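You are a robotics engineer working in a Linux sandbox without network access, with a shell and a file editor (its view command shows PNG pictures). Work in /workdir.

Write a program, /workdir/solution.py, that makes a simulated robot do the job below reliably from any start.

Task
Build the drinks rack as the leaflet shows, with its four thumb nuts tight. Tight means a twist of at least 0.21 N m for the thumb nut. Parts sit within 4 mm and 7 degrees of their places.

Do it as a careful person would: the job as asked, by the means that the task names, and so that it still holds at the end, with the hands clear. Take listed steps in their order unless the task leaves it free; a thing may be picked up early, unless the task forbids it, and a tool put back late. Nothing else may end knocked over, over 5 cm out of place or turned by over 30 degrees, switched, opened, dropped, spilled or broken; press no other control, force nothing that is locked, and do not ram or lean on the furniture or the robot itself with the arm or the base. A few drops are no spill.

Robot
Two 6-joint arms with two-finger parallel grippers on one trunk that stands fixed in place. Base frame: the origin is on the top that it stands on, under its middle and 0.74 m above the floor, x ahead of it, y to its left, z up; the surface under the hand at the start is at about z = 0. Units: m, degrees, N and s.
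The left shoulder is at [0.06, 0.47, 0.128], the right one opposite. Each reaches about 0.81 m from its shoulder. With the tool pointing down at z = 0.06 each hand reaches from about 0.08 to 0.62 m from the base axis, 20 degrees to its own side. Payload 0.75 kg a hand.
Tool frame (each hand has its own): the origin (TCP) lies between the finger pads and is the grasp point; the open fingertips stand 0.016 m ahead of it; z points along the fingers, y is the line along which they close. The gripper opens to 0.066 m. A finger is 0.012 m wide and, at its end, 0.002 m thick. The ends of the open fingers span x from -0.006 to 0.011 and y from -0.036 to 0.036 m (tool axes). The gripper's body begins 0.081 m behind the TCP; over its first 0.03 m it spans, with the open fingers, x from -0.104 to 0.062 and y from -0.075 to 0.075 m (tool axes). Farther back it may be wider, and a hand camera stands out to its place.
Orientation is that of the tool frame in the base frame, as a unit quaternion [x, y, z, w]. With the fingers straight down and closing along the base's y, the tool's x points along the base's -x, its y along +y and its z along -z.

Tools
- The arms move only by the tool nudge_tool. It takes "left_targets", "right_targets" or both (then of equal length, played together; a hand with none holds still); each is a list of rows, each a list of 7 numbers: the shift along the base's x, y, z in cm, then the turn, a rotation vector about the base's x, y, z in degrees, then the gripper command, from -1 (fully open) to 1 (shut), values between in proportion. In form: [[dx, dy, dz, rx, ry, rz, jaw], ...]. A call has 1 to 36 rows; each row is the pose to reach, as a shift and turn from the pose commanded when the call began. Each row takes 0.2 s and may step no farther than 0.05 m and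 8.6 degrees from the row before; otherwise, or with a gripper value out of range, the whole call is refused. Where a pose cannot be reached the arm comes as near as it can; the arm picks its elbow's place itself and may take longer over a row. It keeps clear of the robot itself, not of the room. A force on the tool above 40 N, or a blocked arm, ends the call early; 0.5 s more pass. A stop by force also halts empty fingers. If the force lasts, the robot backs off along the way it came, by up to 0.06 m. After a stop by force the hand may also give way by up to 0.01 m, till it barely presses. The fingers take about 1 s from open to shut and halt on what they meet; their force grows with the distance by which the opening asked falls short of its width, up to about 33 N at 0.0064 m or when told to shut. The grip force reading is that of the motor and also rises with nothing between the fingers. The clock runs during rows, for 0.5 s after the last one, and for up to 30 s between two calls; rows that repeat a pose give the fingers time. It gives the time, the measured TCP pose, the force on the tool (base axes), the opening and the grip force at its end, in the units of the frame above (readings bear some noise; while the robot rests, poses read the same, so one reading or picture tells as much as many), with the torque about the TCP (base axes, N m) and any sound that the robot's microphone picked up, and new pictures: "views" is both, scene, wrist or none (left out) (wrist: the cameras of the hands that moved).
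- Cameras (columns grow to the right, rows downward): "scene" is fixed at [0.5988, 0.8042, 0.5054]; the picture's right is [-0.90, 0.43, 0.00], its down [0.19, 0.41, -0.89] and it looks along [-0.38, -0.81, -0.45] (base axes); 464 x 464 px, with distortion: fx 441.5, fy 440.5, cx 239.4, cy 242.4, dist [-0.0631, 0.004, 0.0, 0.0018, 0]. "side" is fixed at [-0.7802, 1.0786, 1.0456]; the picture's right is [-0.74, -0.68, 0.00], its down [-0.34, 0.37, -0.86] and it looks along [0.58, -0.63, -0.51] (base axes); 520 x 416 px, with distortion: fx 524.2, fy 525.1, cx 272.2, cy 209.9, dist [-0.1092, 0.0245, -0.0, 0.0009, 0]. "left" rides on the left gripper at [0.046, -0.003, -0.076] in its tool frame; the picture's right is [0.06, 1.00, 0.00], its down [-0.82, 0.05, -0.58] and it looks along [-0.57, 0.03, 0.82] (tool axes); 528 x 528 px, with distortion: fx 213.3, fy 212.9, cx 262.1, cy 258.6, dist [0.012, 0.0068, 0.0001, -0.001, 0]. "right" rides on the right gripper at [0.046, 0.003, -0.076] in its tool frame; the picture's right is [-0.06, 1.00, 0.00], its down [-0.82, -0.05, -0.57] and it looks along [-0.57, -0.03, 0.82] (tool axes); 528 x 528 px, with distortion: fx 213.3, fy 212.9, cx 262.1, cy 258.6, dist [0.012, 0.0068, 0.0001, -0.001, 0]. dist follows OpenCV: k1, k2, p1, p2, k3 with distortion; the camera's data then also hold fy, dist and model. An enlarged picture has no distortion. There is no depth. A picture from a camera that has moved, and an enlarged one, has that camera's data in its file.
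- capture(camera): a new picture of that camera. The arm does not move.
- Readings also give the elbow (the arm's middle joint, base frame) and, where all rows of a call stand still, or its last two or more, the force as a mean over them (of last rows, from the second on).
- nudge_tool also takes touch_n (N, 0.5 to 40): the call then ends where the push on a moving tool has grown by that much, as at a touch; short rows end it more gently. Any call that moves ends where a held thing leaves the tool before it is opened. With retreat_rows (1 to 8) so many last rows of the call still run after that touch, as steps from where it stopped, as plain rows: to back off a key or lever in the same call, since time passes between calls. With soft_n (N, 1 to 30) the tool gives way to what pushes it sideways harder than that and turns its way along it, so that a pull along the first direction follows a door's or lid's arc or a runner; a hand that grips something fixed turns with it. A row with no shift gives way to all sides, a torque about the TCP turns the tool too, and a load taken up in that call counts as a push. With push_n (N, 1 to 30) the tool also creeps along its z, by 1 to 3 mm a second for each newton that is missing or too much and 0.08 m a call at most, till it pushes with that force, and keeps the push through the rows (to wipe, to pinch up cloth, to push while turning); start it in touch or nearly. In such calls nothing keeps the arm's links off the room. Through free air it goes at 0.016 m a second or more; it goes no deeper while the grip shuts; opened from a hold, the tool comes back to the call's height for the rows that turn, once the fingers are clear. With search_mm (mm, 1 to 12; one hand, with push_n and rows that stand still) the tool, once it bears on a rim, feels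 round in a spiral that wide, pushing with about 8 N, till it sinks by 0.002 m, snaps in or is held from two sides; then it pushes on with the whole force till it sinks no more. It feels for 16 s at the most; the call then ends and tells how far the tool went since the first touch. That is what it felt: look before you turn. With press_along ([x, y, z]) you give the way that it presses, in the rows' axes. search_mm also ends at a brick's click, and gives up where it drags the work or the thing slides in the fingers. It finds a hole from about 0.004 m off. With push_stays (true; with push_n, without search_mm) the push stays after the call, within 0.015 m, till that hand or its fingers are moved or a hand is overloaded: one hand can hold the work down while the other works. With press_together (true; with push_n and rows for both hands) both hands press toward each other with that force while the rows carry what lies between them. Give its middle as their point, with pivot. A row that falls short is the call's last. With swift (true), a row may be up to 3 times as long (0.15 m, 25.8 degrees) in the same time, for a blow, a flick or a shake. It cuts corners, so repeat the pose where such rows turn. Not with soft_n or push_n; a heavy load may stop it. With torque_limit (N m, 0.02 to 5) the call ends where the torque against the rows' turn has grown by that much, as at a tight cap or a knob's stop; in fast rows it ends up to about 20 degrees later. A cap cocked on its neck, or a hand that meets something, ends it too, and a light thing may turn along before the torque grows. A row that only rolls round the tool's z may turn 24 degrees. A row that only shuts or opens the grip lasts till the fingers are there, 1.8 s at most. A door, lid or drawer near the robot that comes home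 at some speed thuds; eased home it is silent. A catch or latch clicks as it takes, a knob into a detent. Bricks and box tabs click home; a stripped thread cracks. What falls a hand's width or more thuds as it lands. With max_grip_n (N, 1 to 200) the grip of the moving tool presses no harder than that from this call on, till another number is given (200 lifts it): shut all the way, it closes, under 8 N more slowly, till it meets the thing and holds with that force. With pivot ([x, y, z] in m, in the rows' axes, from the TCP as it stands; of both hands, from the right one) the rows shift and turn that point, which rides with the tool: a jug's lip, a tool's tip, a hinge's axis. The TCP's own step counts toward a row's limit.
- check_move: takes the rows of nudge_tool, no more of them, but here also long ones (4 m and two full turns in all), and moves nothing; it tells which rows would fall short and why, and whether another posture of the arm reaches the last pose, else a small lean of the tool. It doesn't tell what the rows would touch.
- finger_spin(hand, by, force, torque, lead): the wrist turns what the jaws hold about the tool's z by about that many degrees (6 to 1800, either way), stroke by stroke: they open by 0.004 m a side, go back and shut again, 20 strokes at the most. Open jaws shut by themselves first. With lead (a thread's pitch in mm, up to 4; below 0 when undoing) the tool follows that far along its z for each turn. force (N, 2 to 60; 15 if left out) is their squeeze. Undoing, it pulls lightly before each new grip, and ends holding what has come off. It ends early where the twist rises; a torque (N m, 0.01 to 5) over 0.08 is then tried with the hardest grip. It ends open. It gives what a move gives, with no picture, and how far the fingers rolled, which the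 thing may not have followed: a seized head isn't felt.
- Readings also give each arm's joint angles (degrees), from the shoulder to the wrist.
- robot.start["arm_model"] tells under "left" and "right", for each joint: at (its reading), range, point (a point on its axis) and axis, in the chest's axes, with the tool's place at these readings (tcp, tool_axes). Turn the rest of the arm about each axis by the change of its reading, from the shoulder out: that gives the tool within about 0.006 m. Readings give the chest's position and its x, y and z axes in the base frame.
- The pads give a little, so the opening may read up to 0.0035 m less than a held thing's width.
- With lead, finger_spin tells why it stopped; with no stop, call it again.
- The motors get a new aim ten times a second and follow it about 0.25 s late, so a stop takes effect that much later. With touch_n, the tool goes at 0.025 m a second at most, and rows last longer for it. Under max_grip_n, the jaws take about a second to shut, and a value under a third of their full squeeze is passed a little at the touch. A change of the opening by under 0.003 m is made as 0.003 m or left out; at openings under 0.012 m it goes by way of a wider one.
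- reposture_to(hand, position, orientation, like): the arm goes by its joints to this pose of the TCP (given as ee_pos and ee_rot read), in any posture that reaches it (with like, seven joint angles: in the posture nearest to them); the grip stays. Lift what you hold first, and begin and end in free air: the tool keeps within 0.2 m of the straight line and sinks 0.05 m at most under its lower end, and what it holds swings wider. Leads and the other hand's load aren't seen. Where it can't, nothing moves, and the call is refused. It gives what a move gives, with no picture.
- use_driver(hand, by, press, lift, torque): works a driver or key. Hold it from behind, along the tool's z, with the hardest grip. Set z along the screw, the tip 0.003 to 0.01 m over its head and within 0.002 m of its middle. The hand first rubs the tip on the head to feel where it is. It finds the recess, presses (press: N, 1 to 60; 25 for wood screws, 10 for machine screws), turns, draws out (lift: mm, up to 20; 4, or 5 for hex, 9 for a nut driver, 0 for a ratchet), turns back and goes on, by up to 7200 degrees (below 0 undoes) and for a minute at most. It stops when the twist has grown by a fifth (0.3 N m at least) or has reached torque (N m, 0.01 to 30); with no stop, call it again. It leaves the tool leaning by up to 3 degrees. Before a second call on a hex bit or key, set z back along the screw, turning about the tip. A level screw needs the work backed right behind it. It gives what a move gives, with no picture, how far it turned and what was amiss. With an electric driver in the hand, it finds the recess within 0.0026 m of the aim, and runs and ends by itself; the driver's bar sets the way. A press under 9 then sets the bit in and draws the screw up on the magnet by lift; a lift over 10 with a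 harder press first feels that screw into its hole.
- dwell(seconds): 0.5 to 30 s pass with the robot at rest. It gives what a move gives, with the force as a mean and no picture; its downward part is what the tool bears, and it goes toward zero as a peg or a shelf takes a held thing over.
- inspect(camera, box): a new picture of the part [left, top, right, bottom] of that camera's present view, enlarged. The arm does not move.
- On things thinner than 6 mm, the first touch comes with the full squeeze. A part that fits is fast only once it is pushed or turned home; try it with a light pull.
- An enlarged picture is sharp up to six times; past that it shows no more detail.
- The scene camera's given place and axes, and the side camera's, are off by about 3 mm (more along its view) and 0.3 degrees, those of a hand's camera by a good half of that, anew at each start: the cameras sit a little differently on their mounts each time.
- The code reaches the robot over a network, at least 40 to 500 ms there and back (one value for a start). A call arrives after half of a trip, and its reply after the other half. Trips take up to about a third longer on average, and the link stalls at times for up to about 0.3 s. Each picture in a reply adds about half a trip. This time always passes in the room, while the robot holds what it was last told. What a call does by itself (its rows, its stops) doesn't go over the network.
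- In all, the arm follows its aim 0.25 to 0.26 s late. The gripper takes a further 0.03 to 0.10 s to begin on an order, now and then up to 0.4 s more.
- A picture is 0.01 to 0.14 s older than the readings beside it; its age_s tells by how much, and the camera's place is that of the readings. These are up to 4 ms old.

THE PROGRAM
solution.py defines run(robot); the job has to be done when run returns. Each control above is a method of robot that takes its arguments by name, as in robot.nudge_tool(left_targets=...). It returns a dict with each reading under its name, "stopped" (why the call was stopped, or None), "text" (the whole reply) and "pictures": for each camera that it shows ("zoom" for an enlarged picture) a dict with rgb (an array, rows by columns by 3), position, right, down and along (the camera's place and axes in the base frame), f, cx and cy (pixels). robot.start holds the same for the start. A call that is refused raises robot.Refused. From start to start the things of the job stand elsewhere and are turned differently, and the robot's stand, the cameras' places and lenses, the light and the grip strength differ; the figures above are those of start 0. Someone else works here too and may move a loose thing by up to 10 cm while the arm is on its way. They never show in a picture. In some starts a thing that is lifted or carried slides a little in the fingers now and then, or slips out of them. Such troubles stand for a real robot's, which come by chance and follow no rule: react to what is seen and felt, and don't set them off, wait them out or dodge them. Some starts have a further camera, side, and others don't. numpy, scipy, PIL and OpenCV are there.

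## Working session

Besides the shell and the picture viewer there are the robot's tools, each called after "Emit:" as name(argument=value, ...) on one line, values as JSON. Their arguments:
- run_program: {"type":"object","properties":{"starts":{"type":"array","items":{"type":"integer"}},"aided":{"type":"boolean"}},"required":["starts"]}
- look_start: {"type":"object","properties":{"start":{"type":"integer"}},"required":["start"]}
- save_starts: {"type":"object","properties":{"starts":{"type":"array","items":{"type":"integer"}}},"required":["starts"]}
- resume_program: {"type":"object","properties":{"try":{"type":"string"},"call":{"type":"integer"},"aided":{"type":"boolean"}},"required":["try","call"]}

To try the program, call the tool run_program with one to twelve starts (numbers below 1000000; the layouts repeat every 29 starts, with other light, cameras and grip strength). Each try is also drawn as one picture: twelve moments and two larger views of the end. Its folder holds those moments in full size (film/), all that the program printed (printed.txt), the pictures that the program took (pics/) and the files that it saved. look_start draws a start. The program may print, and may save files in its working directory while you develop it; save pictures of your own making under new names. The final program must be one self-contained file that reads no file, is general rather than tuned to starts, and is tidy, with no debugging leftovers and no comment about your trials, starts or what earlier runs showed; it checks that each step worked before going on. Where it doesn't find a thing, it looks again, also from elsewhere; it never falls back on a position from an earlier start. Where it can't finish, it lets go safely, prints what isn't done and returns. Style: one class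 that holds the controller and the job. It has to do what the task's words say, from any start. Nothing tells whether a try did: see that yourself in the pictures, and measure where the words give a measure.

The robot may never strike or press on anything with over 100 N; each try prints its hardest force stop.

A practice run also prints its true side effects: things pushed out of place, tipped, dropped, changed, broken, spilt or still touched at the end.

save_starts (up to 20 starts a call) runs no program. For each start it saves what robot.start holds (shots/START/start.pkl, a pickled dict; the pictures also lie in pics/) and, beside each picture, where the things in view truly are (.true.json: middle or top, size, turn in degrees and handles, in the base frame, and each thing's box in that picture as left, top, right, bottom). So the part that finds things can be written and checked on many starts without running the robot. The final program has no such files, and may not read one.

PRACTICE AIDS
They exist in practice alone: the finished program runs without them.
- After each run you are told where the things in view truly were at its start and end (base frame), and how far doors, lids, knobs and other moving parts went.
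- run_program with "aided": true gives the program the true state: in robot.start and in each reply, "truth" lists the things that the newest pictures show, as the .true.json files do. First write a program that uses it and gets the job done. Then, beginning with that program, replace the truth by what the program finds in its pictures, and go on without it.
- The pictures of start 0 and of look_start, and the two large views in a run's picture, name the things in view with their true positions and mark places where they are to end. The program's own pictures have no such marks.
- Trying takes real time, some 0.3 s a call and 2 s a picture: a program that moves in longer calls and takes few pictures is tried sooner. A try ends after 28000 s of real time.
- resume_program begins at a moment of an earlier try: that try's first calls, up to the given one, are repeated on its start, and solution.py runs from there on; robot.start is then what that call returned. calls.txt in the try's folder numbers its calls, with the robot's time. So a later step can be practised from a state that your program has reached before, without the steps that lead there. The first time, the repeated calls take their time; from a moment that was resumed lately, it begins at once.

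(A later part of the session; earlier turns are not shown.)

```bash
cd /workdir; ls; ls dev tmp runs; cat dev/arm.py; cat dev/vis.py
```

```text
dev
pics
runs
shots
solution.py
start0
tmp
dev:
Pdeck.pkl
__pycache__
arm.py
cal1.py
cal2.py
explib.py
geo.py
geo2.py
geo3.py
kin.py
models.py
montage.py
t1.py
tab.py
tile.py
vis.py

runs:
003_start1
004_start0
005_start0
006_start0
007_start0
008_start0
009_start0
010_start0
010_start10
010_start3

tmp:
cal_010_start0.pkl
cal_010_start10.pkl
cal_010_start3.pkl
m_left_0.png
m_left_12.png
m_left_24.png
m_right_0.png
m_right_12.png
m_right_24.png
m_scene_0.png
m_scene_12.png
m_scene_24.png
m_side_0.png
m_side_12.png
m_side_24.png
t.png
from vis import *
UPPER=np.hypot(.0596,.3); BENT=np.arctan2(.0596,.3); FORE=.3; HAND=.1998
SH={'left':np.array([.06,.47,.128]),'right':np.array([.06,-.47,.128])}
TOOL=np.array([[0,0,1.],[0,1,0],[-1,0,0]])
def rx(a): return rotv([a,0,0])
def ry(a): return rotv([0,a,0])
def rz(a): return rotv([0,0,a])
def frames(h,q):
    """q: waist, shoulder, elbow, forearm roll, wrist pitch, wrist roll (rad)"""
    R1=rz(q[0]); R2=R1@ry(q[1]); R3=R2@ry(q[2]); R4=R3@rx(q[3]); R5=R4@ry(q[4]); R6=R5@rx(q[5])
    e=SH[h]+R2@[.0596,0,.3]; w=e+FORE*R3[:,0]
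    return np.array([SH[h],SH[h],e,w,w,w]),np.array([R1[:,2],R2[:,1],R3[:,1],R4[:,0],R5[:,1],R6[:,0]]),pose(w+HAND*R6[:,0],R6@TOOL)
def fk(h,q): return frames(h,q)[2]
def ik(h,T):
    w=T[:3,3]-HAND*T[:3,2]-SH[h]; q1=np.arctan2(w[1],w[0]); r=np.hypot(w[0],w[1]); d=np.linalg.norm(w)
    if d>UPPER+FORE-1e-4 or d<.1: return None
    a=np.arccos((UPPER**2+d*d-FORE**2)/(2*UPPER*d)); b=np.arccos((FORE**2+d*d-UPPER**2)/(2*FORE*d)); el=np.arctan2(w[2],r)
    q2=np.pi/2-el-a-BENT; q3=b-el-q2
    M=(rz(q1)@ry(q2+q3)).T@T[:3,:3]@TOOL.T
    return np.array([q1,q2,q3,np.arctan2(M[1,0],-M[2,0]),np.arccos(np.clip(M[0,0],-1,1)),np.arctan2(M[0,1],M[0,2])])
def ori(yaw=0,tilt=0,roll=0): return rz(np.radians(yaw))@ry(np.radians(180-tilt))@rx(np.radians(roll))
import numpy as np, cv2
from scipy.spatial.transform import Rotation as Rot
from scipy.spatial import ConvexHull
MM=1e-3
COL=dict(table=(92,122,100),plate=(178,176,196),wall=(96,95,104),wood=(176,142,104),post=(165,165,182),stud=(130,128,128),
  divider=(205,140,150),sign=(195,190,190),nut=(52,48,50),hole=(25,25,25),finger=(36,34,34))
def pose(p=(0,0,0),R=None,yaw=0.):
    T=np.eye(4); T[:3,3]=p
    T[:3,:3]=Rot.from_euler('z',yaw,degrees=True).as_matrix() if R is None else R
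    return T
def inv(T): return pose(-T[:3,:3].T@T[:3,3],T[:3,:3].T)
def apply(T,X): return np.asarray(X)@T[:3,:3].T+T[:3,3]
def rotv(w): return Rot.from_rotvec(w).as_matrix()
def twist(d,c): 
    R=rotv(d[3:]); return pose(c-R@c+d[:3],R)
def untwist(T,c): return np.r_[apply(T,c)-c,Rot.from_matrix(T[:3,:3]).as_rotvec()]
def solid(P,col):
    P=np.asarray(P,float)*MM; h=ConvexHull(P)
    _,keep,face=np.unique(np.round(h.equations,6)+0.,axis=0,return_index=True,return_inverse=True); planes=h.equations[keep]*[1,1,1,-1]; face=face.ravel()
    E=sorted((*sorted(np.delete(s,k)),face[i],face[j]) for i,s in enumerate(h.simplices) for k,j in enumerate(h.neighbors[i]) if face[i]<face[j])
    E=np.array(E if col is not None else np.zeros((0,4)),int)
    c=np.array(COL[col] if isinstance(col,str) else (np.nan,)*3 if col is None else col,float)
    return dict(planes=planes,edges=P[E[:,:2]],faces=E[:,2:],colour=np.where(planes[:,2:3]>.9,1,.6)*c,verts=P)
def box(x,y,sx,sy,z0,z1,col):
    return solid([(x+a*sx/2,y+b*sy/2,z) for a in(-1,1) for b in(-1,1) for z in(z0,z1)],col)
def disc(x,y,d,z0,z1,col,k=16):
    r=d/(1+np.cos(np.pi/k))
    return solid([(x+r*np.cos(a),y+r*np.sin(a),z) for a in np.arange(k)*2*np.pi/k for z in(z0,z1)],col)
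def slot(x,y,sx,sy,w,z0,z1,top=1.5,ch=2.):
    cut=((0,z0),(0,z1),(top,z1),(w,z1-ch),(w,z0))
    return [solid([(x+a*(sx/2-i),y+b*(sy/2-i),z) for a,b in ends for i,z in cut],'wall') for ends in(((-1,-1),(-1,1)),((1,-1),(1,1)),((-1,-1),(1,-1)),((-1,1),(1,1)))]
def hull(P): return solid(P,None)
def body(solids):
    first=np.cumsum([0]+[len(s['planes']) for s in solids])
    b={k:np.concatenate([s[k] for s in solids]) for k in('planes','edges','colour','verts')}
    b['faces']=np.concatenate([s['faces']+o for s,o in zip(solids,first)]); b['first']=first[:-1]
    b['solid']=np.repeat(np.arange(len(solids)),np.diff(first))
    b['lo'],b['hi']=b['verts'].min(0),b['verts'].max(0)
    return b
def cast(scene,V):
    """scene: list of (body, pose in the camera frame); V: rays with z = 1"""
    depth=np.full(len(V),np.inf); colour=np.full((len(V),3),np.nan); who=np.full(len(V),-1)
    for k,(b,T) in enumerate(scene):
        o=-T[:3,:3].T@T[:3,3]; D=V@T[:3,:3]+1e-12
        t0,t1=(b['lo']-1e-4-o)/D,(b['hi']+1e-4-o)/D
        a,z=np.minimum(t0,t1).max(1),np.maximum(t0,t1).min(1)
        i=np.flatnonzero((a<z)&(z>0)&(a<depth))
        if not len(i): continue
        nv=(D[i]@b['planes'][:,:3].T).astype(np.float32)+1e-12
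        t=(b['planes'][:,3]-b['planes'][:,:3]@o).astype(np.float32)/nv
        ent=np.where(nv<0,t,-np.inf)
        a=np.maximum.reduceat(ent,b['first'],1); z=np.minimum.reduceat(np.where(nv<0,np.inf,t),b['first'],1)
        a[(a>z)|(a<=0)]=np.inf
        s=a.argmin(1); d=a[np.arange(len(i)),s]; m=d<depth[i]
        f=np.where(b['solid']==s[m,None],ent[m],-np.inf).argmax(1)
        depth[i[m]]=d[m]; colour[i[m]]=b['colour'][f]; who[i[m]]=k
    return depth,colour,who
def project(pic,X): return X[...,:2]/X[...,2:]*pic['f']+[pic['cx'],pic['cy']]
def rays(pic,u): 
    u=np.asarray(u,float); return np.concatenate([(u-[pic['cx'],pic['cy']])/pic['f'],np.ones(u.shape[:-1]+(1,))],-1)
def campose(pic):
    R=np.c_[pic['right'],pic['down'],pic['along']]; U,_,Vt=np.linalg.svd(R); return pose(pic['position'],U@Vt)
FEAT=np.array([[1/3,1/3,1/3],[1.2,-1.2,0],[.7,.7,-1.4]]).T
def samples(pic,scene,which,gap=7.,most=1500):
    h,w=pic['rgb'].shape[:2]; out=[]
    for k in which:
        b,T=scene[k]; o=-T[:3,:3].T@T[:3,3]
        front=(b['planes'][:,:3]@o>b['planes'][:,3])[b['faces']]
        nn=b['planes'][b['faces'],:3]
        e=np.flatnonzero(front.any(1)&(~front.all(1)|((nn[:,0]*nn[:,1]).sum(1)<.85)))
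        E=apply(T,b['edges'][e]); z=np.maximum(E[:,:,2].mean(1),.05)
        n=np.clip(np.linalg.norm(E[:,1]-E[:,0],axis=1)*pic['f']/z/gap,1,150).astype(int)
        j=np.repeat(np.arange(len(e)),n); fr=(np.arange(n.sum())-np.repeat(np.cumsum(n)-n,n)+.5)/n[j]
        d=E[j,1]-E[j,0]; out.append(np.c_[E[j,0]+fr[:,None]*d,d,np.full(len(j),k),e[j],fr])
    S=np.concatenate(out); S=S[S[:,2]>.02]; u=project(pic,S[:,:3])
    m=(u>3).all(1)&(u<[w-4,h-4]).all(1); S,u=S[m],u[m]
    t=project(pic,S[:,:3]+1e-3*S[:,3:6])-u; t/=np.linalg.norm(t,axis=1)[:,None]+1e-12; n=np.c_[-t[:,1],t[:,0]]
    dep,col,who=cast(scene,rays(pic,np.r_[u-1.5*n,u+1.5*n,u+(u*0)]*1.)) if len(u) else (np.zeros(0),np.zeros((0,3)),np.zeros(0))
    dep,col,who=dep.reshape(3,-1),col.reshape(3,-1,3),who.reshape(3,-1)
    e=(np.log(col[1]+8)-np.log(col[0]+8))@FEAT; c=np.linalg.norm(e,axis=1)
    m=(dep[2]>S[:,2]-5e-4)&(c>.2)&(who[:2]==S[:,6]).any(0)
    i=np.flatnonzero(m); i=i[np.linspace(0,len(i)-1,min(len(i),most)).astype(int)]
    return dict(X=S[i,:3],u=u[i],n=n[i],e=e[i]/c[i,None],c=c[i],src=S[i,6:])
def image(pic):
    if 'img' not in pic: pic['img']=cv2.GaussianBlur(pic['rgb'].astype(np.float32),(0,0),.6)+8
    return pic['img']
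def peaks(pic,s,reach):
    d=np.arange(-reach-3,reach+4,dtype=np.float32); n=s['n']; t=np.c_[n[:,1],-n[:,0]]; P=0
    for k in(-2,-1,0,1,2):
        U=((s['u']+k*t)[:,None]+d[None,:,None]*n[:,None]).astype(np.float32)
        P=P+cv2.remap(image(pic),U[...,0],U[...,1],cv2.INTER_LINEAR,borderMode=cv2.BORDER_REPLICATE)
    g=2*(P[:,3:-1]-P[:,1:-3])/(P[:,4:]+P[:,:-4])
    g=((g@FEAT)*s['e'][:,None]).sum(2)
    a,b,c=g[:,:-2],g[:,1:-1],g[:,2:]
    off=d[3:-3]+np.clip(.5*(a-c)/np.minimum(a-2*b+c,-1e-6),-.5,.5)
    q=np.where((b>=a)&(b>c)&(b>.05),np.minimum(b/(.4*s['c'][:,None]),1),0)
    return off,q
def shift_search(pic,s,reach,wide):
    k=max(1,int(round(reach/20))); img=np.log(cv2.GaussianBlur(image(pic),(0,0),.7*k))[::k,::k]@FEAT.astype(np.float32)
    r=int(reach/k); pad=r+40
    G=np.concatenate([cv2.Sobel(img,-1,1,0,scale=.25),cv2.Sobel(img,-1,0,1,scale=.25)],2); G=np.pad(G,((pad,pad),(pad,pad),(0,0)))
    i=np.linspace(0,len(s['u'])-1,min(len(s['u']),250)).astype(int); c=s['u'].mean(0); res=[]
    W=(np.c_[s['e']*s['n'][:,:1],s['e']*s['n'][:,1:]]/(.25*s['c'][:,None]))[i].astype(np.float32)
    g=np.arange(-r,r+1)/r; prior=1-.15*(g[:,None]**2+g**2)
    for a in((-6,-4,-2,0,2,4,6) if wide else(0,)):
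      for z in((.9,.95,1,1.05,1.1) if wide else(1,)):
        u=z*(s['u']-c)@rotv([0,0,np.radians(a)])[:2,:2].T+c
        U=np.clip(np.round(u[i]/k).astype(int)+pad,r,G.shape[0]-r-1)
        M=sum(np.clip(G[y-r:y+r+1,x-r:x+r+1]@w,-.5,1) for (x,y),w in zip(U,W))/len(i)*prior
        y,x=np.unravel_index(M.argmax(),M.shape); res.append((M[y,x],u+np.array([x-r,y-r])*k))
    res.sort(key=lambda t:-t[0])
    return [u for _,u in res[:6]]
def jac(pic,X,c):
    J=np.zeros((len(X),2,3)); J[:,0,0]=J[:,1,1]=1; J[:,:,2]=-X[:,:2]/X[:,2:]; J*=pic['f']/X[:,2,None,None]
    return np.concatenate([J,np.cross((X-c)[:,None],J)],2)
def fit(pic,scene,which,c,cov,reach=0,wide=False,sched=(4,2.5,1.5,1,.7,.5),good=.7):
    """returns the motion M (camera frame) that brings the bodies `which` onto the picture"""
    L=np.linalg.inv(cov); s0=samples(pic,scene,which); best=(np.eye(4),L*0,0.,s0)
    if len(s0['X'])<8: return best
    for goal in(shift_search(pic,s0,reach,wide) if reach else [None]):
        M=np.eye(4); s=s0
        for _ in range(3 if reach else 0):
            X=apply(M,s['X']); J=jac(pic,X,c).reshape(-1,6); w=1/len(X)
            M=twist(np.linalg.solve(w*J.T@J+L,w*J.T@(goal-project(pic,X)).ravel()-L@untwist(M,c)),c)@M
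        for rnd,sig in enumerate((sched[:3],sched[2:])):
            if rnd or reach: s=samples(pic,[(b,M@T if k in which else T) for k,(b,T) in enumerate(scene)],which)
            if len(s['X'])<8: break
            X0=apply(inv(M),s['X']); off,q=peaks(pic,s,int(3*sig[0])+2); i=np.arange(len(q))
            for sg in sig:
                for _ in range(3):
                    X=apply(M,X0); r=off-((project(pic,X)-s['u'])*s['n']).sum(1)[:,None]
                    w=q/(1+(r/sg)**2/2)**2; j=w.argmax(1); w,r=w[i,j],r[i,j]
                    J=(jac(pic,X,c)*s['n'][:,:,None]).sum(1); W=w/(max(sg,1)**2*max(1,len(w)/100))
                    H=J.T@(W[:,None]*J)
                    M=twist(np.linalg.solve(H+L,J.T@(W*r)-L@untwist(M,c)),c)@M
        else:
            s['w']=w; s['r']=r; s['at']=project(pic,apply(M,X0)); score=float(np.mean((np.abs(r)<1.2)&(w>0)))
            if score>best[2]: best=(M,H,score,s)
            if score>good: break
    return best
def draw(pic,*ss,scale=1):
    im=(255*(pic['rgb']/255.)**.7).astype(np.uint8); im=cv2.resize(im,None,fx=scale,fy=scale)
    for s in ss:
        for k,u in enumerate(s.get('at',s['u'])):
            ok='r' in s and abs(s['r'][k])<1.2 and s['w'][k]>0
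            cv2.circle(im,tuple(np.round(((u+.5)*scale-.5)*16).astype(int).tolist()),14,(0,255,0) if ok else (255,0,0),-1,cv2.LINE_AA,4)
    return im
TABLE=body([box(300,0,900,1400,-20,0,'table')])
```

```bash
cd /workdir; cat dev/models.py; cat dev/explib.py; cat dev/cal2.py; cat dev/tile.py; cat solution.py
```

```text
from vis import *
FINGER=[[(9.5,-.3,16),(-1.5,-.3,15.5),(9.5,2.5,16),(-1.5,2.5,15.5),(21,5,-40),(21.5,24,-42),(-21,6.5,-61),(-21,28,-61),(22,5,-61),(22,28,-61)],
 [(x,y,z) for x,z in((20,-42),(25,-44),(28,-50),(28,-60),(18,-82),(-22,-82),(-21,-61)) for y in(4.5,29)]]
FINGERS={s:body([hull(np.array(P)*[1,s,1]) for P in FINGER]) for s in(-1,1)}
def fingers(Ttool,w): return [(FINGERS[s],Ttool@pose((0,s*w/2,0))) for s in(-1,1)]
def common(p,z):
    S=[]
    for y in(-1,0,1): S+=slot(p['tx'],y*p['ty'],p['tsx'],p['tsy'],p['tw'],z,z+p['th'],p['tt'],p['tc'])
    for y in(-1,1): S+=slot(p['dx'],y*p['dy'],p['dsx'],p['dsy'],p['dw'],z,z+p['dh'],p['dt'],p['dc'])
    return S
def base(p):
    S=[box(0,0,p['bx'],p['by'],0,p['bz'],'plate')]+common(p,p['bz'])
    for x in(-1,1):
        for y in(-1,1): S+=slot(x*p['px'],y*p['py'],p['ps'],p['ps'],p['pw'],p['bz'],p['bz']+p['ph'],p['pt'],p['pc'])
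    return body(S)
def deck(p):
    z=p['kz']
    S=[box(0,0,150,324,z-p['kt'],z,'plate')]+[box(s*(75-p['kf']/2),0,p['kf'],324,0,z-p['kt'],'plate') for s in(-1,1)]+common(p,z)
    S+=slot(p['sx'],0,p['ssx'],p['ssy'],p['sw'],z,30,p['st'],p['dc'])
    S+=[disc(x*p['px'],y*p['py'],p['hd'],z-.1,z+.05,'hole',12) for x in(-1,1) for y in(-1,1)]
    return body(S)
P0=dict(tx=-63,ty=86,tsx=19,tsy=43,tw=3,th=8,tt=1.5,tc=2,dx=2,dy=43,dsx=87,dsy=12,dw=3,dh=12,dt=1.5,dc=2,bx=150,by=324,bz=14,px=56,py=145,ps=26.8,pw=3,ph=28,pt=1,pc=3,
 kz=18,kt=3,kf=3,sx=64,ssx=12,ssy=157,sw=3,st=1.5,hd=7.6)

def tray(p):
    S=[box(p['ox'],0,p['lx'],p['ly'],0,8,'wood')]
    for y in(-3,-1,1,3):
        S+=slot(-110,26*y,p['dsx'],p['dsy'],3,8,8+p['dh'])+[box(-110,26*y,p['Dx'],p['Dy'],8,8+p['Dz'],'divider')]
        S+=slot(90,29*y,p['ps'],p['ps'],3,8,8+p['ph'],1,3)+[box(90,29*y,p['Pw'],p['Pw'],8,8+p['Pz'],'post'),disc(90,29*y,p['Sd'],8+p['Pz'],174,'stud',8)]
    S+=slot(0,0,p['ssx'],p['ssy'],3,8,8+p['sh'])+[box(0,0,5,150,8,68,'sign')]
    return body(S)
PT=dict(ox=-25,lx=290,ly=220,dsx=87,dsy=12,dh=10,Dx=80,Dy=5,Dz=50,ps=27,ph=20,Pw=20,Pz=150,Sd=6,ssx=12,ssy=157,sh=10)
PT.update(lx=290,ly=230,dsx=89,dsy=13,dh=10,Dx=79,Dy=4.6,ps=28.8,ph=22,Pw=19.4,Pz=149.4,Sd=5.6,ssx=13,ssy=159,sh=10)
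import numpy as np, os, time, pickle
from scipy.spatial.transform import Rotation as Rot
from PIL import Image
D=Rot.from_quat([0,1,0,0])
def ori(yaw=0,tilt=0,roll=0): return Rot.from_euler('z',yaw,degrees=True)*Rot.from_euler('y',-tilt,degrees=True)*Rot.from_euler('x',roll,degrees=True)*D
class X:
    def __init__(s,robot):
        s.r=robot; t=robot.start
        s.st={h:(np.array(t[h+'_ee_pos']),Rot.from_quat(t[h+'_ee_rot'])) for h in('left','right')}
        s.jaw={'left':-1,'right':-1}; s.last=t; s.log=[]
    def go(s,hand,p,R=None,jaw=None,step=0.035,**kw):
        p0,R0=s.st[hand]
        if R is None: R=R0
        if jaw is not None: s.jaw[hand]=jaw
        d=np.array(p)-p0; rv=(R*R0.inv()).as_rotvec(degrees=True)
        n=int(max(np.linalg.norm(d)/step,np.linalg.norm(rv)/7,0))+1
        rows=[list(d*100*k/n)+list(rv*k/n)+[s.jaw[hand]] for k in range(1,n+1)]
        r=s.r.nudge_tool(**{hand+'_targets':rows},views='none',**kw)
        s.st[hand]=(np.array(p),R); s.last=r
        print(hand,np.round(p,4),r[hand+'_ee_pos'],r[hand+'_ee_rot'],r[hand+'_ft_force'],r['stopped'],r['time_s'],[l for l in r['text'].split('\n') if 'reach' in l])
        return r
    def shot(s,cam,name,box=None):
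        r=s.r.capture(camera=cam) if box is None else s.r.inspect(camera=cam,box=box)
        p=r['pictures'][cam if box is None else 'zoom']
        Image.fromarray(p['rgb']).save(name+'.png')
        s.log.append(dict(name=name,cam=cam,pic=p,read={k:v for k,v in s.last.items() if k!='pictures'},reply={k:v for k,v in r.items() if k!='pictures'}))
        return p
    def save(s): pickle.dump(s.log,open('log.pkl','wb'))
from arm import *
import pickle,sys
np.set_printoptions(precision=2,suppress=True,linewidth=170)
for run in sys.argv[1:]:
  st,out=pickle.load(open(f'/workdir/tmp/cal_{run}.pkl','rb'))
  for h in('right',):
    O=[o for o in out if o['h']==h]
    mounts=[inv(o['tool'])@o['read'] for o in O]; mount=pose(np.mean([m[:3,3] for m in mounts],0),Rot.from_matrix([m[:3,:3] for m in mounts]).mean().as_matrix())
    print(h,mount[:3,3]*1000)
    for o in O:
        if o['q']<.6 or o['n']<200: continue
        q=ik(h,o['read']@inv(mount)); qt=ik(h,o['true']@inv(mount))
        if qt is None: continue
        print(f"{o['name']:10s}",np.degrees(q).round(0),np.degrees(qt-q),(o['true']-o['read'])[:3,3]*1000,o['n'])
import sys,numpy as np,cv2
from PIL import Image
def tile(files,out,cols=3,size=None):
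    ims=[]
    for f in files:
        im=np.array(Image.open(f).convert('RGB')) if isinstance(f,str) else np.ascontiguousarray(f)
        if size: im=cv2.resize(im,(size,size*im.shape[0]//im.shape[1]),interpolation=cv2.INTER_AREA)
        if isinstance(f,str): cv2.putText(im,f.split('/')[-1][:-4],(4,im.shape[0]-8),0,0.5,(255,255,0),1)
        ims.append(im)
    H=max(i.shape[0] for i in ims);W=max(i.shape[1] for i in ims)
    rows=-(-len(ims)//cols); o=np.zeros((rows*H,cols*W,3),np.uint8)
    for k,i in enumerate(ims): o[k//cols*H:k//cols*H+i.shape[0],k%cols*W:k%cols*W+i.shape[1]]=i
    Image.fromarray(o).save(out)
if __name__=='__main__':
    tile(sys.argv[3:],'/workdir/tmp/t.png',int(sys.argv[1]),int(sys.argv[2]) or None)
import sys; sys.path.insert(0,'/workdir/dev')
from explib import *
import arm, vis
def run(robot):
    x=X(robot); rng=np.random.default_rng(1)
    W=[0,0,528,528]; M=[66,0,462,396]
    sg=[t for t in robot.start['truth'] if 'sign' in t['name']][0]['centre']; B=np.array([sg[0]-.04,sg[1]+.33,0])
    x.log.append(dict(name='start',start={k:v for k,v in robot.start.items()}))
    x.go('right',[0.3,-0.4,0.3],ori(0,0))
    for h,s in(('left',1),('right',-1)):
        n=0
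        while n<26:
            p=np.array([rng.uniform(.2,.46),rng.uniform(-.4,.4),rng.uniform(.1,.28)]); R=ori(rng.uniform(-100,100),rng.uniform(-15,40))
            if p[1]<-.17 and p[2]<.24: continue
            T=vis.pose(p,R.as_matrix()); q=arm.ik(h,T)
            if q is None or not(.4<q[4]<2.05 and abs(q[3])<1.5 and abs(q[5])<2.6 and q[2]>-1.05): continue
            if (p+R.apply([-.11,0,-.09]))[0]>.53: continue
            c=p+R.apply([.046,0,-.076]); d=R.apply([-.2,0,1]); hit=c-d*c[2]/d[2]
            if not(abs(hit[0]-.36)<.08 and -.4<hit[1]<.3): continue
            p0=x.st[h][0]
            if min(p0[1],p[1])<-.17 and min(p0[2],p[2])<.24:
                x.go(h,[p0[0],p0[1],max(p0[2],.24)]); x.go(h,[p[0],p[1],max(p[2],.24)],R)
            x.go(h,p,R); x.last=robot.dwell(seconds=.5); x.shot(h,f'{h}{n}',M); n+=1
            if n%9==0:
                for k,d in enumerate(([.02,0,0],[-.02,0,0],[0,.02,0],[0,-.02,0],[0,0,.02],[0,0,-.02])):
                    x.go(h,p+d); x.go(h,p); x.last=robot.dwell(seconds=.5); x.shot(h,f'{h}{n}b{k}',M)
        p0=x.st[h][0]; x.go(h,[p0[0],p0[1],max(p0[2],.24)]); x.go(h,[0.3,s*0.4,0.3],ori(0,0))
    x.save()
```

```bash
cd /workdir; cat dev/cal1.py; cd dev; OMP_NUM_THREADS=1 python3 cal2.py 010_start0 010_start3 010_start10 | head -130
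```

```text
import sys; sys.path.insert(0,'/workdir/dev')
from models import *
from arm import *
import pickle
BASE,DECK,TRAY=base(P0),deck(P0),tray(PT)
def tool(l): h=l['cam']; return pose(l['read'][h+'_ee_pos'],Rot.from_quat(l['read'][h+'_ee_rot']).as_matrix())
run=sys.argv[1]
L=pickle.load(open(f'/workdir/runs/{run}/log.pkl','rb')); st=L[0]['start']
tr={t['name']:t for t in st['truth']}; sg=np.array(tr['drinks sign']['centre'])*[1,1,0]; dk=tr['upper deck']
Tb=pose(sg+[-.04,.33,0]); Tt=pose(sg); Td=pose(np.array(dk['centre'])*[1,1,0],yaw=dk['yaw']+90)
out=[]
for l in L[1:]:
    pic=l['pic']; W=inv(campose(pic)); h=l['cam']
    sc=[(BASE,W@Tb),(TRAY,W@Tt),(DECK,W@Td),(TABLE,W)]+fingers(W@tool(l),.066)
    which=[0,1,2] if run.endswith('start0') else [0,1]
    M,H,q,s=fit(pic,sc,which,np.zeros(3),np.diag([.01]*3+[.05]*3)**2,60,True,(6,4,2.5,1.5,1,.7))
    out.append(dict(name=l['name'],h=h,read=campose(pic),true=inv(M@W),H=H,q=q,n=len(s['u']),tool=tool(l),r=l['read']))
pickle.dump((st,out),open(f'/workdir/tmp/cal_{run}.pkl','wb'))
print(np.round([o['q'] for o in out],2))
right [ 46.84   2.91 -75.53]
right2     [ 46.   7. -17.   3. 102.  67.] [ 0.04  1.74 -2.57 -2.53  1.49 -1.86] [ 7.72  0.09 -0.53] 1301
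right3     [  3.  -7.   9.  32.  90. -92.] [ 2.17  0.46 -0.42 -3.56 -0.3  -0.68] [ 2.44  4.08 -1.75] 1316
right4     [ 46.  36. -28.  -3.  80.  98.] [ 1.45  2.75 -4.05 -3.89  1.82 -1.28] [ 1.19  8.95 -6.76] 399
right5     [ 43.  20. -33.   5. 105. -40.] [ 1.07  3.07 -3.38 -3.11  0.88 -2.16] [ 9.5   9.43 -5.97] 1210
right7     [ 73.   9. -18. -11.  87.  40.] [ 0.47  2.6  -2.21 -3.33  0.22 -2.13] [ 8.38  8.59 -7.15] 1066
right8     [ 48. -19.  12.  -0.  86.  11.] [ 0.65  1.45 -1.38 -3.02  0.59 -1.81] [7.93 0.75 0.42] 1037
right9b0   [ 47. -18.  12.   0.  86.  10.] [ 0.81  1.41 -1.38 -3.13  0.61 -1.67] [7.42 0.9  0.56] 1036
right9b1   [ 48. -19.  13.  -0.  86.  11.] [ 0.53  1.48 -1.39 -2.94  0.59 -1.93] [8.35 0.51 0.44] 1028
right9b2   [ 48. -18.  12.  -0.  86.  11.] [ 0.69  1.57 -1.51 -3.04  0.66 -1.78] [8.13 1.21 0.52] 1036
right9b3   [ 47. -19.  13.   0.  86.  10.] [ 0.68  1.46 -1.35 -2.99  0.57 -1.8 ] [7.86 0.78 0.29] 1041
right9b4   [ 47. -19.  12.   0.  87.  10.] [ 0.75  1.52 -1.42 -3.04  0.6  -1.72] [7.81 1.19 0.33] 1035
right9b5   [ 47. -19.  13.   0.  86.  10.] [ 0.68  1.43 -1.3  -3.05  0.53 -1.81] [7.86 0.66 0.12] 1031
right9     [14.  3. -8.  5. 95. 38.] [ 1.36  0.65 -0.54 -3.39  0.33 -1.32] [ 0.96  0.5  -3.43] 1261
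right10    [ 73.  23. -33.  -9.  84.  29.] [ 0.72  2.85 -2.91 -3.57  0.62 -2.14] [ 6.33  8.63 -8.38] 1164
right11    [ 59.  22. -12. -12.  78.  87.] [ 0.84  2.31 -2.41 -3.46  0.52 -1.81] [ 4.69  5.92 -7.52] 908
right12    [  6. -17.  10.   9.  88. -35.] [ 1.9   0.39 -0.21 -3.59 -0.08 -0.86] [ 2.58  0.02 -0.16] 1219
right13    [ 70.  22. -27.   1.  80.  -1.] [ 0.8   2.69 -2.7  -3.55  0.51 -2.1 ] [ 6.77  8.9  -7.97] 893
right14    [ 27.  -4.   1.  12. 101.  31.] [ 0.55  2.43 -2.59 -2.73  1.5  -1.32] [ 9.77  1.01 -1.95] 1297
right15    [ 66.  18.  -9. -12.  80.  90.] [ 0.69  2.43 -2.29 -3.47  0.42 -1.9 ] [ 5.39  6.34 -8.26] 904
right16    [ 65. -13.  30.  -3.  48.   3.] [ 0.2   2.51 -1.28 -2.8  -0.99 -2.7 ] [10.93  6.89 -5.82] 1014
right17    [ 39.  -1.  30.  30.  52. -81.] [ 1.46  2.68 -1.94 -2.93 -0.41 -1.73] [ 8.21  8.93 -6.66] 968
right18b0  [ 38.  -0.  30.  30.  52. -82.] [ 1.49  2.71 -2.01 -2.91 -0.38 -1.67] [ 8.23  9.24 -6.7 ] 1004
right18b1  [ 39.  -1.  30.  30.  52. -81.] [ 1.49  2.69 -1.93 -2.9  -0.43 -1.72] [ 8.11  9.1  -6.69] 966
right18b2  [ 39.  -0.  30.  30.  52. -81.] [ 1.47  2.63 -1.94 -2.95 -0.36 -1.67] [ 7.92  8.92 -6.62] 1011
right18b3  [ 38.  -1.  30.  31.  52. -82.] [ 1.5   2.7  -1.96 -2.91 -0.4  -1.7 ] [ 8.15  9.14 -6.68] 978
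right18b4  [ 38.  -1.  30.  30.  52. -81.] [ 1.53  2.63 -1.89 -2.96 -0.48 -1.65] [ 7.9   9.1  -6.62] 996
right18b5  [ 38.  -0.  30.  31.  52. -82.] [ 1.51  2.67 -2.03 -2.93 -0.34 -1.63] [ 8.09  9.24 -6.43] 1006
right18    [ 68.  33. -33. -13.  97. 119.] [ 0.79  2.52 -2.87 -3.58  0.72 -1.94] [ 2.77  6.6  -8.33] 904
right20    [ 72.   7.  23. -27.  33.  39.] [ 0.23  2.38 -1.83 -3.33 -0.6  -2.18] [ 8.46  8.24 -5.79] 944
right21    [ 68.  13.   6. -32.  55.  62.] [ 0.52  2.34 -2.01 -3.61 -0.1  -1.75] [ 7.77  7.63 -5.22] 771
right22    [ 76.  -5.  10. -19.  88.  97.] [ 0.09  3.33 -3.83 -2.74  1.81 -2.33] [ 8.71 11.38  0.08] 927
right23    [ 58.  21. -23.   5.  94. -36.] [ 0.77  2.68 -3.04 -3.16  0.96 -2.49] [ 8.56  8.76 -4.64] 1068
right24    [ 71.  38. -32. -31.  84.  84.] [ 0.47  2.88 -3.82 -3.25  1.08 -2.68] [ 5.78  6.7  -5.33] 851
right [ 46.74   2.53 -75.61]
right2     [ 46.   8. -18.   2. 102.  67.] [-0.72  0.35 -1.17  0.63  0.18  0.88] [4.77 0.25 3.93] 1220
right4     [ 46.  35. -28.  -4.  80.  96.] [ 1.03 -0.01  1.13 -1.92 -2.21  3.05] [-1.68  5.74 -6.49] 273
right5     [ 43.  21. -34.   6. 106. -41.] [ 0.5   1.52 -1.78 -0.27 -0.67  1.05] [ 3.28  8.33 -3.54] 589
right6     [ 40.  16. -25.   8. 100.  46.] [ 0.55  0.83 -0.75 -0.34 -0.97  1.08] [ 2.14  6.99 -3.14] 1003
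right7     [ 72.   8. -17. -11.  87.  38.] [ 0.21  1.09 -0.54 -0.42 -1.16  0.78] [ 1.48  7.59 -4.89] 753
right8     [ 47. -19.  12.   1.  86.   8.] [-1.63  0.93 -1.23  1.08  0.06 -0.57] [7.27 0.6  2.28] 1037
right9b0   [ 46. -19.  12.   1.  86.   8.] [-1.57  1.   -1.26  1.05  0.05 -0.51] [7.34 0.95 2.13] 1034
right9b1   [ 47. -20.  13.   1.  86.   8.] [-1.57  0.99 -1.35  1.04  0.15 -0.51] [7.2  0.99 2.72] 1035
right9b2   [ 47. -19.  12.   1.  86.   8.] [-1.59  0.96 -1.26  1.04  0.08 -0.53] [7.3  0.78 2.3 ] 1029
right9b3   [ 47. -20.  13.   1.  86.   8.] [-1.46  0.89 -1.22  0.98  0.09 -0.38] [6.58 0.94 2.49] 1053
right9b4   [ 47. -19.  12.   1.  87.   8.] [-1.56  1.   -1.29  1.03  0.09 -0.49] [7.32 0.96 2.29] 1044
right9b5   [ 47. -19.  13.   1.  86.   8.] [-1.55  0.96 -1.33  1.04  0.16 -0.45] [7.   0.91 2.76] 1034
right9     [13.  3. -9.  5. 95. 36.] [-0.06 -0.78  0.69  0.08 -0.83  0.59] [-1.76 -0.16  1.09] 986
right10    [ 73.  23. -32.  -9.  83.  27.] [ 0.08  1.04 -0.66 -0.36 -1.13  0.58] [ 1.84  6.59 -5.09] 539
right11    [ 59.  21. -12. -12.  78.  86.] [ 0.43  1.07 -0.72 -0.58 -0.84  1.28] [ 1.27  6.65 -5.06] 583
right12    [  5. -16.  10.  10.  88. -37.] [-0.18 -0.29  0.01  0.2  -0.59  0.55] [-0.02  0.07  1.01] 1225
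right13    [ 70.  22. -27.   2.  80.  -3.] [-0.1   1.96 -2.35 -0.12  0.01  0.49] [ 3.9   8.53 -3.9 ] 497
right14    [ 27.  -5.   1.  12. 101.  29.] [-0.21 -0.05 -0.27  0.27 -0.28  0.76] [1.14 0.65 1.45] 1365
right15    [ 66.  17.  -8. -12.  80.  89.] [ 0.29  1.23 -0.83 -0.4  -0.84  1.05] [ 1.52  7.01 -5.37] 966
right16    [ 65. -13.  30.  -2.  48.   1.] [ 0.21  1.44 -0.58 -0.79 -1.5   1.24] [ 2.94  7.32 -4.01] 722
right17    [ 38.  -1.  30.  31.  53. -83.] [ 0.4   1.52 -1.08  0.04 -1.45  0.91] [ 5.31  6.41 -3.48] 836
right18b0  [ 37.  -1.  30.  31.  53. -83.] [ 0.39  1.5  -1.09  0.02 -1.45  0.94] [ 5.34  6.34 -3.45] 856
right18b1  [ 38.  -1.  30.  31.  53. -83.] [ 0.39  1.48 -1.09  0.01 -1.42  0.95] [ 5.27  6.33 -3.26] 836
right18b2  [ 38.  -0.  29.  31.  53. -83.] [ 0.39  1.47 -1.06  0.01 -1.46  0.95] [ 5.16  6.29 -3.42] 864
right18b3  [ 38.  -1.  30.  31.  53. -83.] [ 0.36  1.49 -1.05  0.05 -1.45  0.87] [ 5.32  6.15 -3.5 ] 846
right18b4  [ 38.  -1.  29.  31.  53. -83.] [ 0.4   1.46 -1.03  0.02 -1.47  0.93] [ 5.15  6.28 -3.39] 853
right18b5  [ 38.  -0.  30.  31.  53. -83.] [ 0.39  1.53 -1.12 -0.03 -1.41  0.94] [ 5.41  6.31 -3.5 ] 846
right18    [ 68.  33. -33. -13.  97. 118.] [ 0.24  0.94 -0.58 -0.19 -1.1   0.96] [ 0.9   5.88 -5.26] 936
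right19    [ 68.  -8.  18. -22.  77.  80.] [-0.7   0.73 -1.65  1.09  0.64 -0.18] [3.28 4.3  4.51] 1187
right20    [ 72.   7.  23. -26.  33.  38.] [-0.12  1.37 -0.8  -0.88 -1.1   1.24] [ 2.81  6.4  -4.67] 885
right21    [ 68.  12.   6. -32.  55.  60.] [ 0.09  1.13 -0.52 -0.74 -1.13  1.17] [ 2.08  5.98 -5.23] 436
right22    [ 76.  -5.  10. -19.  88.  96.] [-0.14  0.29 -1.07  0.59  0.25  0.5 ] [0.44 3.54 4.  ] 1186
right23    [ 58.  21. -24.   5.  95. -37.] [ 0.36  1.35 -1.29 -0.43 -1.05  0.9 ] [ 2.13  7.98 -4.71] 668
right24    [ 71.  37. -31. -31.  83.  83.] [ 0.26  1.27 -0.94 -0.73 -0.78  0.98] [ 1.04  6.09 -6.55] 521
right25    [46.  4. 15.  5. 70. 28.] [ 0.26  1.29 -0.92 -0.29 -0.9   1.05] [ 3.98  6.47 -4.14] 840
right [ 46.83   2.81 -75.57]
right2     [ 45.   7. -17.   3. 102.  67.] [-0.2  -0.47  0.39  0.88 -2.22  2.77] [2.38 4.26 1.35] 1426
right4     [ 46.  34. -26.  -3.  80.  97.] [ 1.64 -2.65  4.55 -1.67 -6.25  4.88] [-7.99  7.73  0.88] 518
right7     [ 73.   8. -17. -11.  87.  39.] [ 0.59  3.64 -5.76  0.2   1.41  2.68] [-0.3  20.33  3.9 ] 690
right8     [ 47. -19.  12.   1.  86.  10.] [-0.22 -1.25  1.03  0.88 -2.54  2.23] [-2.05  1.96 -0.39] 1005
right9b0   [ 47. -18.  12.   1.  86.   9.] [-0.09 -1.27  1.08  0.82 -2.55  2.37] [-2.55  2.21 -0.52] 1026
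right9b1   [ 47. -19.  13.   1.  86.   9.] [-0.04 -1.32  1.14  0.77 -2.6   2.37] [-2.73  2.13 -0.76] 1018
right9b2   [ 47. -19.  12.   1.  86.  10.] [-0.16 -1.23  0.98  0.9  -2.51  2.28] [-2.28  2.21 -0.2 ] 999
right9b3   [ 47. -19.  13.   1.  87.   9.] [-0.07 -1.27  1.09  0.78 -2.6   2.36] [-2.46  2.3  -0.75] 1022
right9b4   [ 47. -19.  12.   1.  87.   9.] [-0.13 -1.14  0.88  0.85 -2.44  2.37] [-2.07  2.56 -0.07] 1034
right9b5   [ 47. -19.  13.   1.  86.   9.] [-0.04 -1.31  1.15  0.77 -2.63  2.38] [-2.66  2.24 -0.88] 1020
right9     [13.  3. -9.  5. 95. 38.] [-0.01 -1.87  2.59  0.26 -3.43  2.18] [-2.63  1.46 -2.49] 1202
right10    [ 73.  23. -33.  -9.  84.  28.] [ 0.37 -0.52  2.07  0.   -4.6   2.73] [-2.42  8.05 -6.33] 623
right11    [ 59.  21. -12. -12.  78.  87.] [ 0.88  0.34  0.63 -0.35 -3.28  3.39] [-1.9  10.35 -5.6 ] 1095
right12    [  6. -16.  10.   9.  88. -36.] [-0.5  -1.59  1.8   0.54 -2.93  1.68] [-2.99  0.22 -2.82] 1180
right13    [ 70.  22. -28.   2.  81.  -1.] [ 0.3  -0.44  1.99  0.19 -4.74  2.37] [-2.39  7.46 -7.22] 520
right16    [ 65. -13.  30.  -3.  48.   2.] [ 0.64  0.54  0.73 -0.22 -4.09  3.17] [-1.92  9.22 -5.53] 571
right17    [ 39.  -2.  30.  30.  53. -82.] [ 0.69  0.57  0.56  0.72 -4.05  2.11] [ 1.14  5.56 -5.46] 632
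right18b0  [ 38.  -1.  29.  31.  53. -82.] [ 0.81  0.42  0.69  0.59 -4.18  2.22] [ 0.52  5.51 -5.29] 625
right18b1  [ 38.  -1.  30.  31.  53. -82.] [ 0.73  0.49  0.65  0.69 -4.13  2.13] [ 0.84  5.41 -5.44] 634
right18b2  [ 38.  -0.  29.  30.  53. -82.] [ 0.75  0.55  0.58  0.69 -4.11  2.15] [ 0.89  5.73 -5.53] 645
right18b3  [ 38.  -1.  30.  31.  53. -82.] [ 0.78  0.57  0.55  0.68 -4.12  2.2 ] [ 1.    5.87 -5.43] 635
right18b4  [ 38.  -1.  29.  30.  53. -82.] [ 0.65  0.62  0.53  0.8  -3.98  2.03] [ 1.31  5.65 -5.58] 646
right18b5  [ 38.  -0.  30.  31.  52. -82.] [ 0.73  0.56  0.5   0.68 -4.03  2.16] [ 1.16  5.71 -5.22] 649
right19    [ 68.  -8.  17. -22.  78.  81.] [ 0.61 -1.23  0.86  0.83 -2.27  2.74] [-4.93  3.81  2.46] 1195
right20    [ 72.   7.  23. -26.  33.  38.] [ 0.45  0.8   0.24 -1.04 -3.5   3.88] [-3.78  9.52 -5.04] 672
right21    [ 68.  12.   6. -32.  55.  61.] [ 0.6   0.68  0.33 -0.75 -3.06  3.6 ] [-2.86 10.18 -6.  ] 868
right22    [ 76.  -5.  10. -19.  88.  96.] [ 0.8  -0.3  -0.08  0.75 -1.75  2.95] [-4.62  6.93  2.44] 1114
right23    [ 58.  20. -24.   5.  94. -36.] [ 0.5   0.02  1.02  0.19 -3.94  2.59] [-2.26  8.03 -7.29] 638
right24    [ 71.  38. -31. -31.  83.  84.] [ 0.47  0.4   0.52 -0.14 -3.23  3.03] [-1.87  9.46 -6.42] 869
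```

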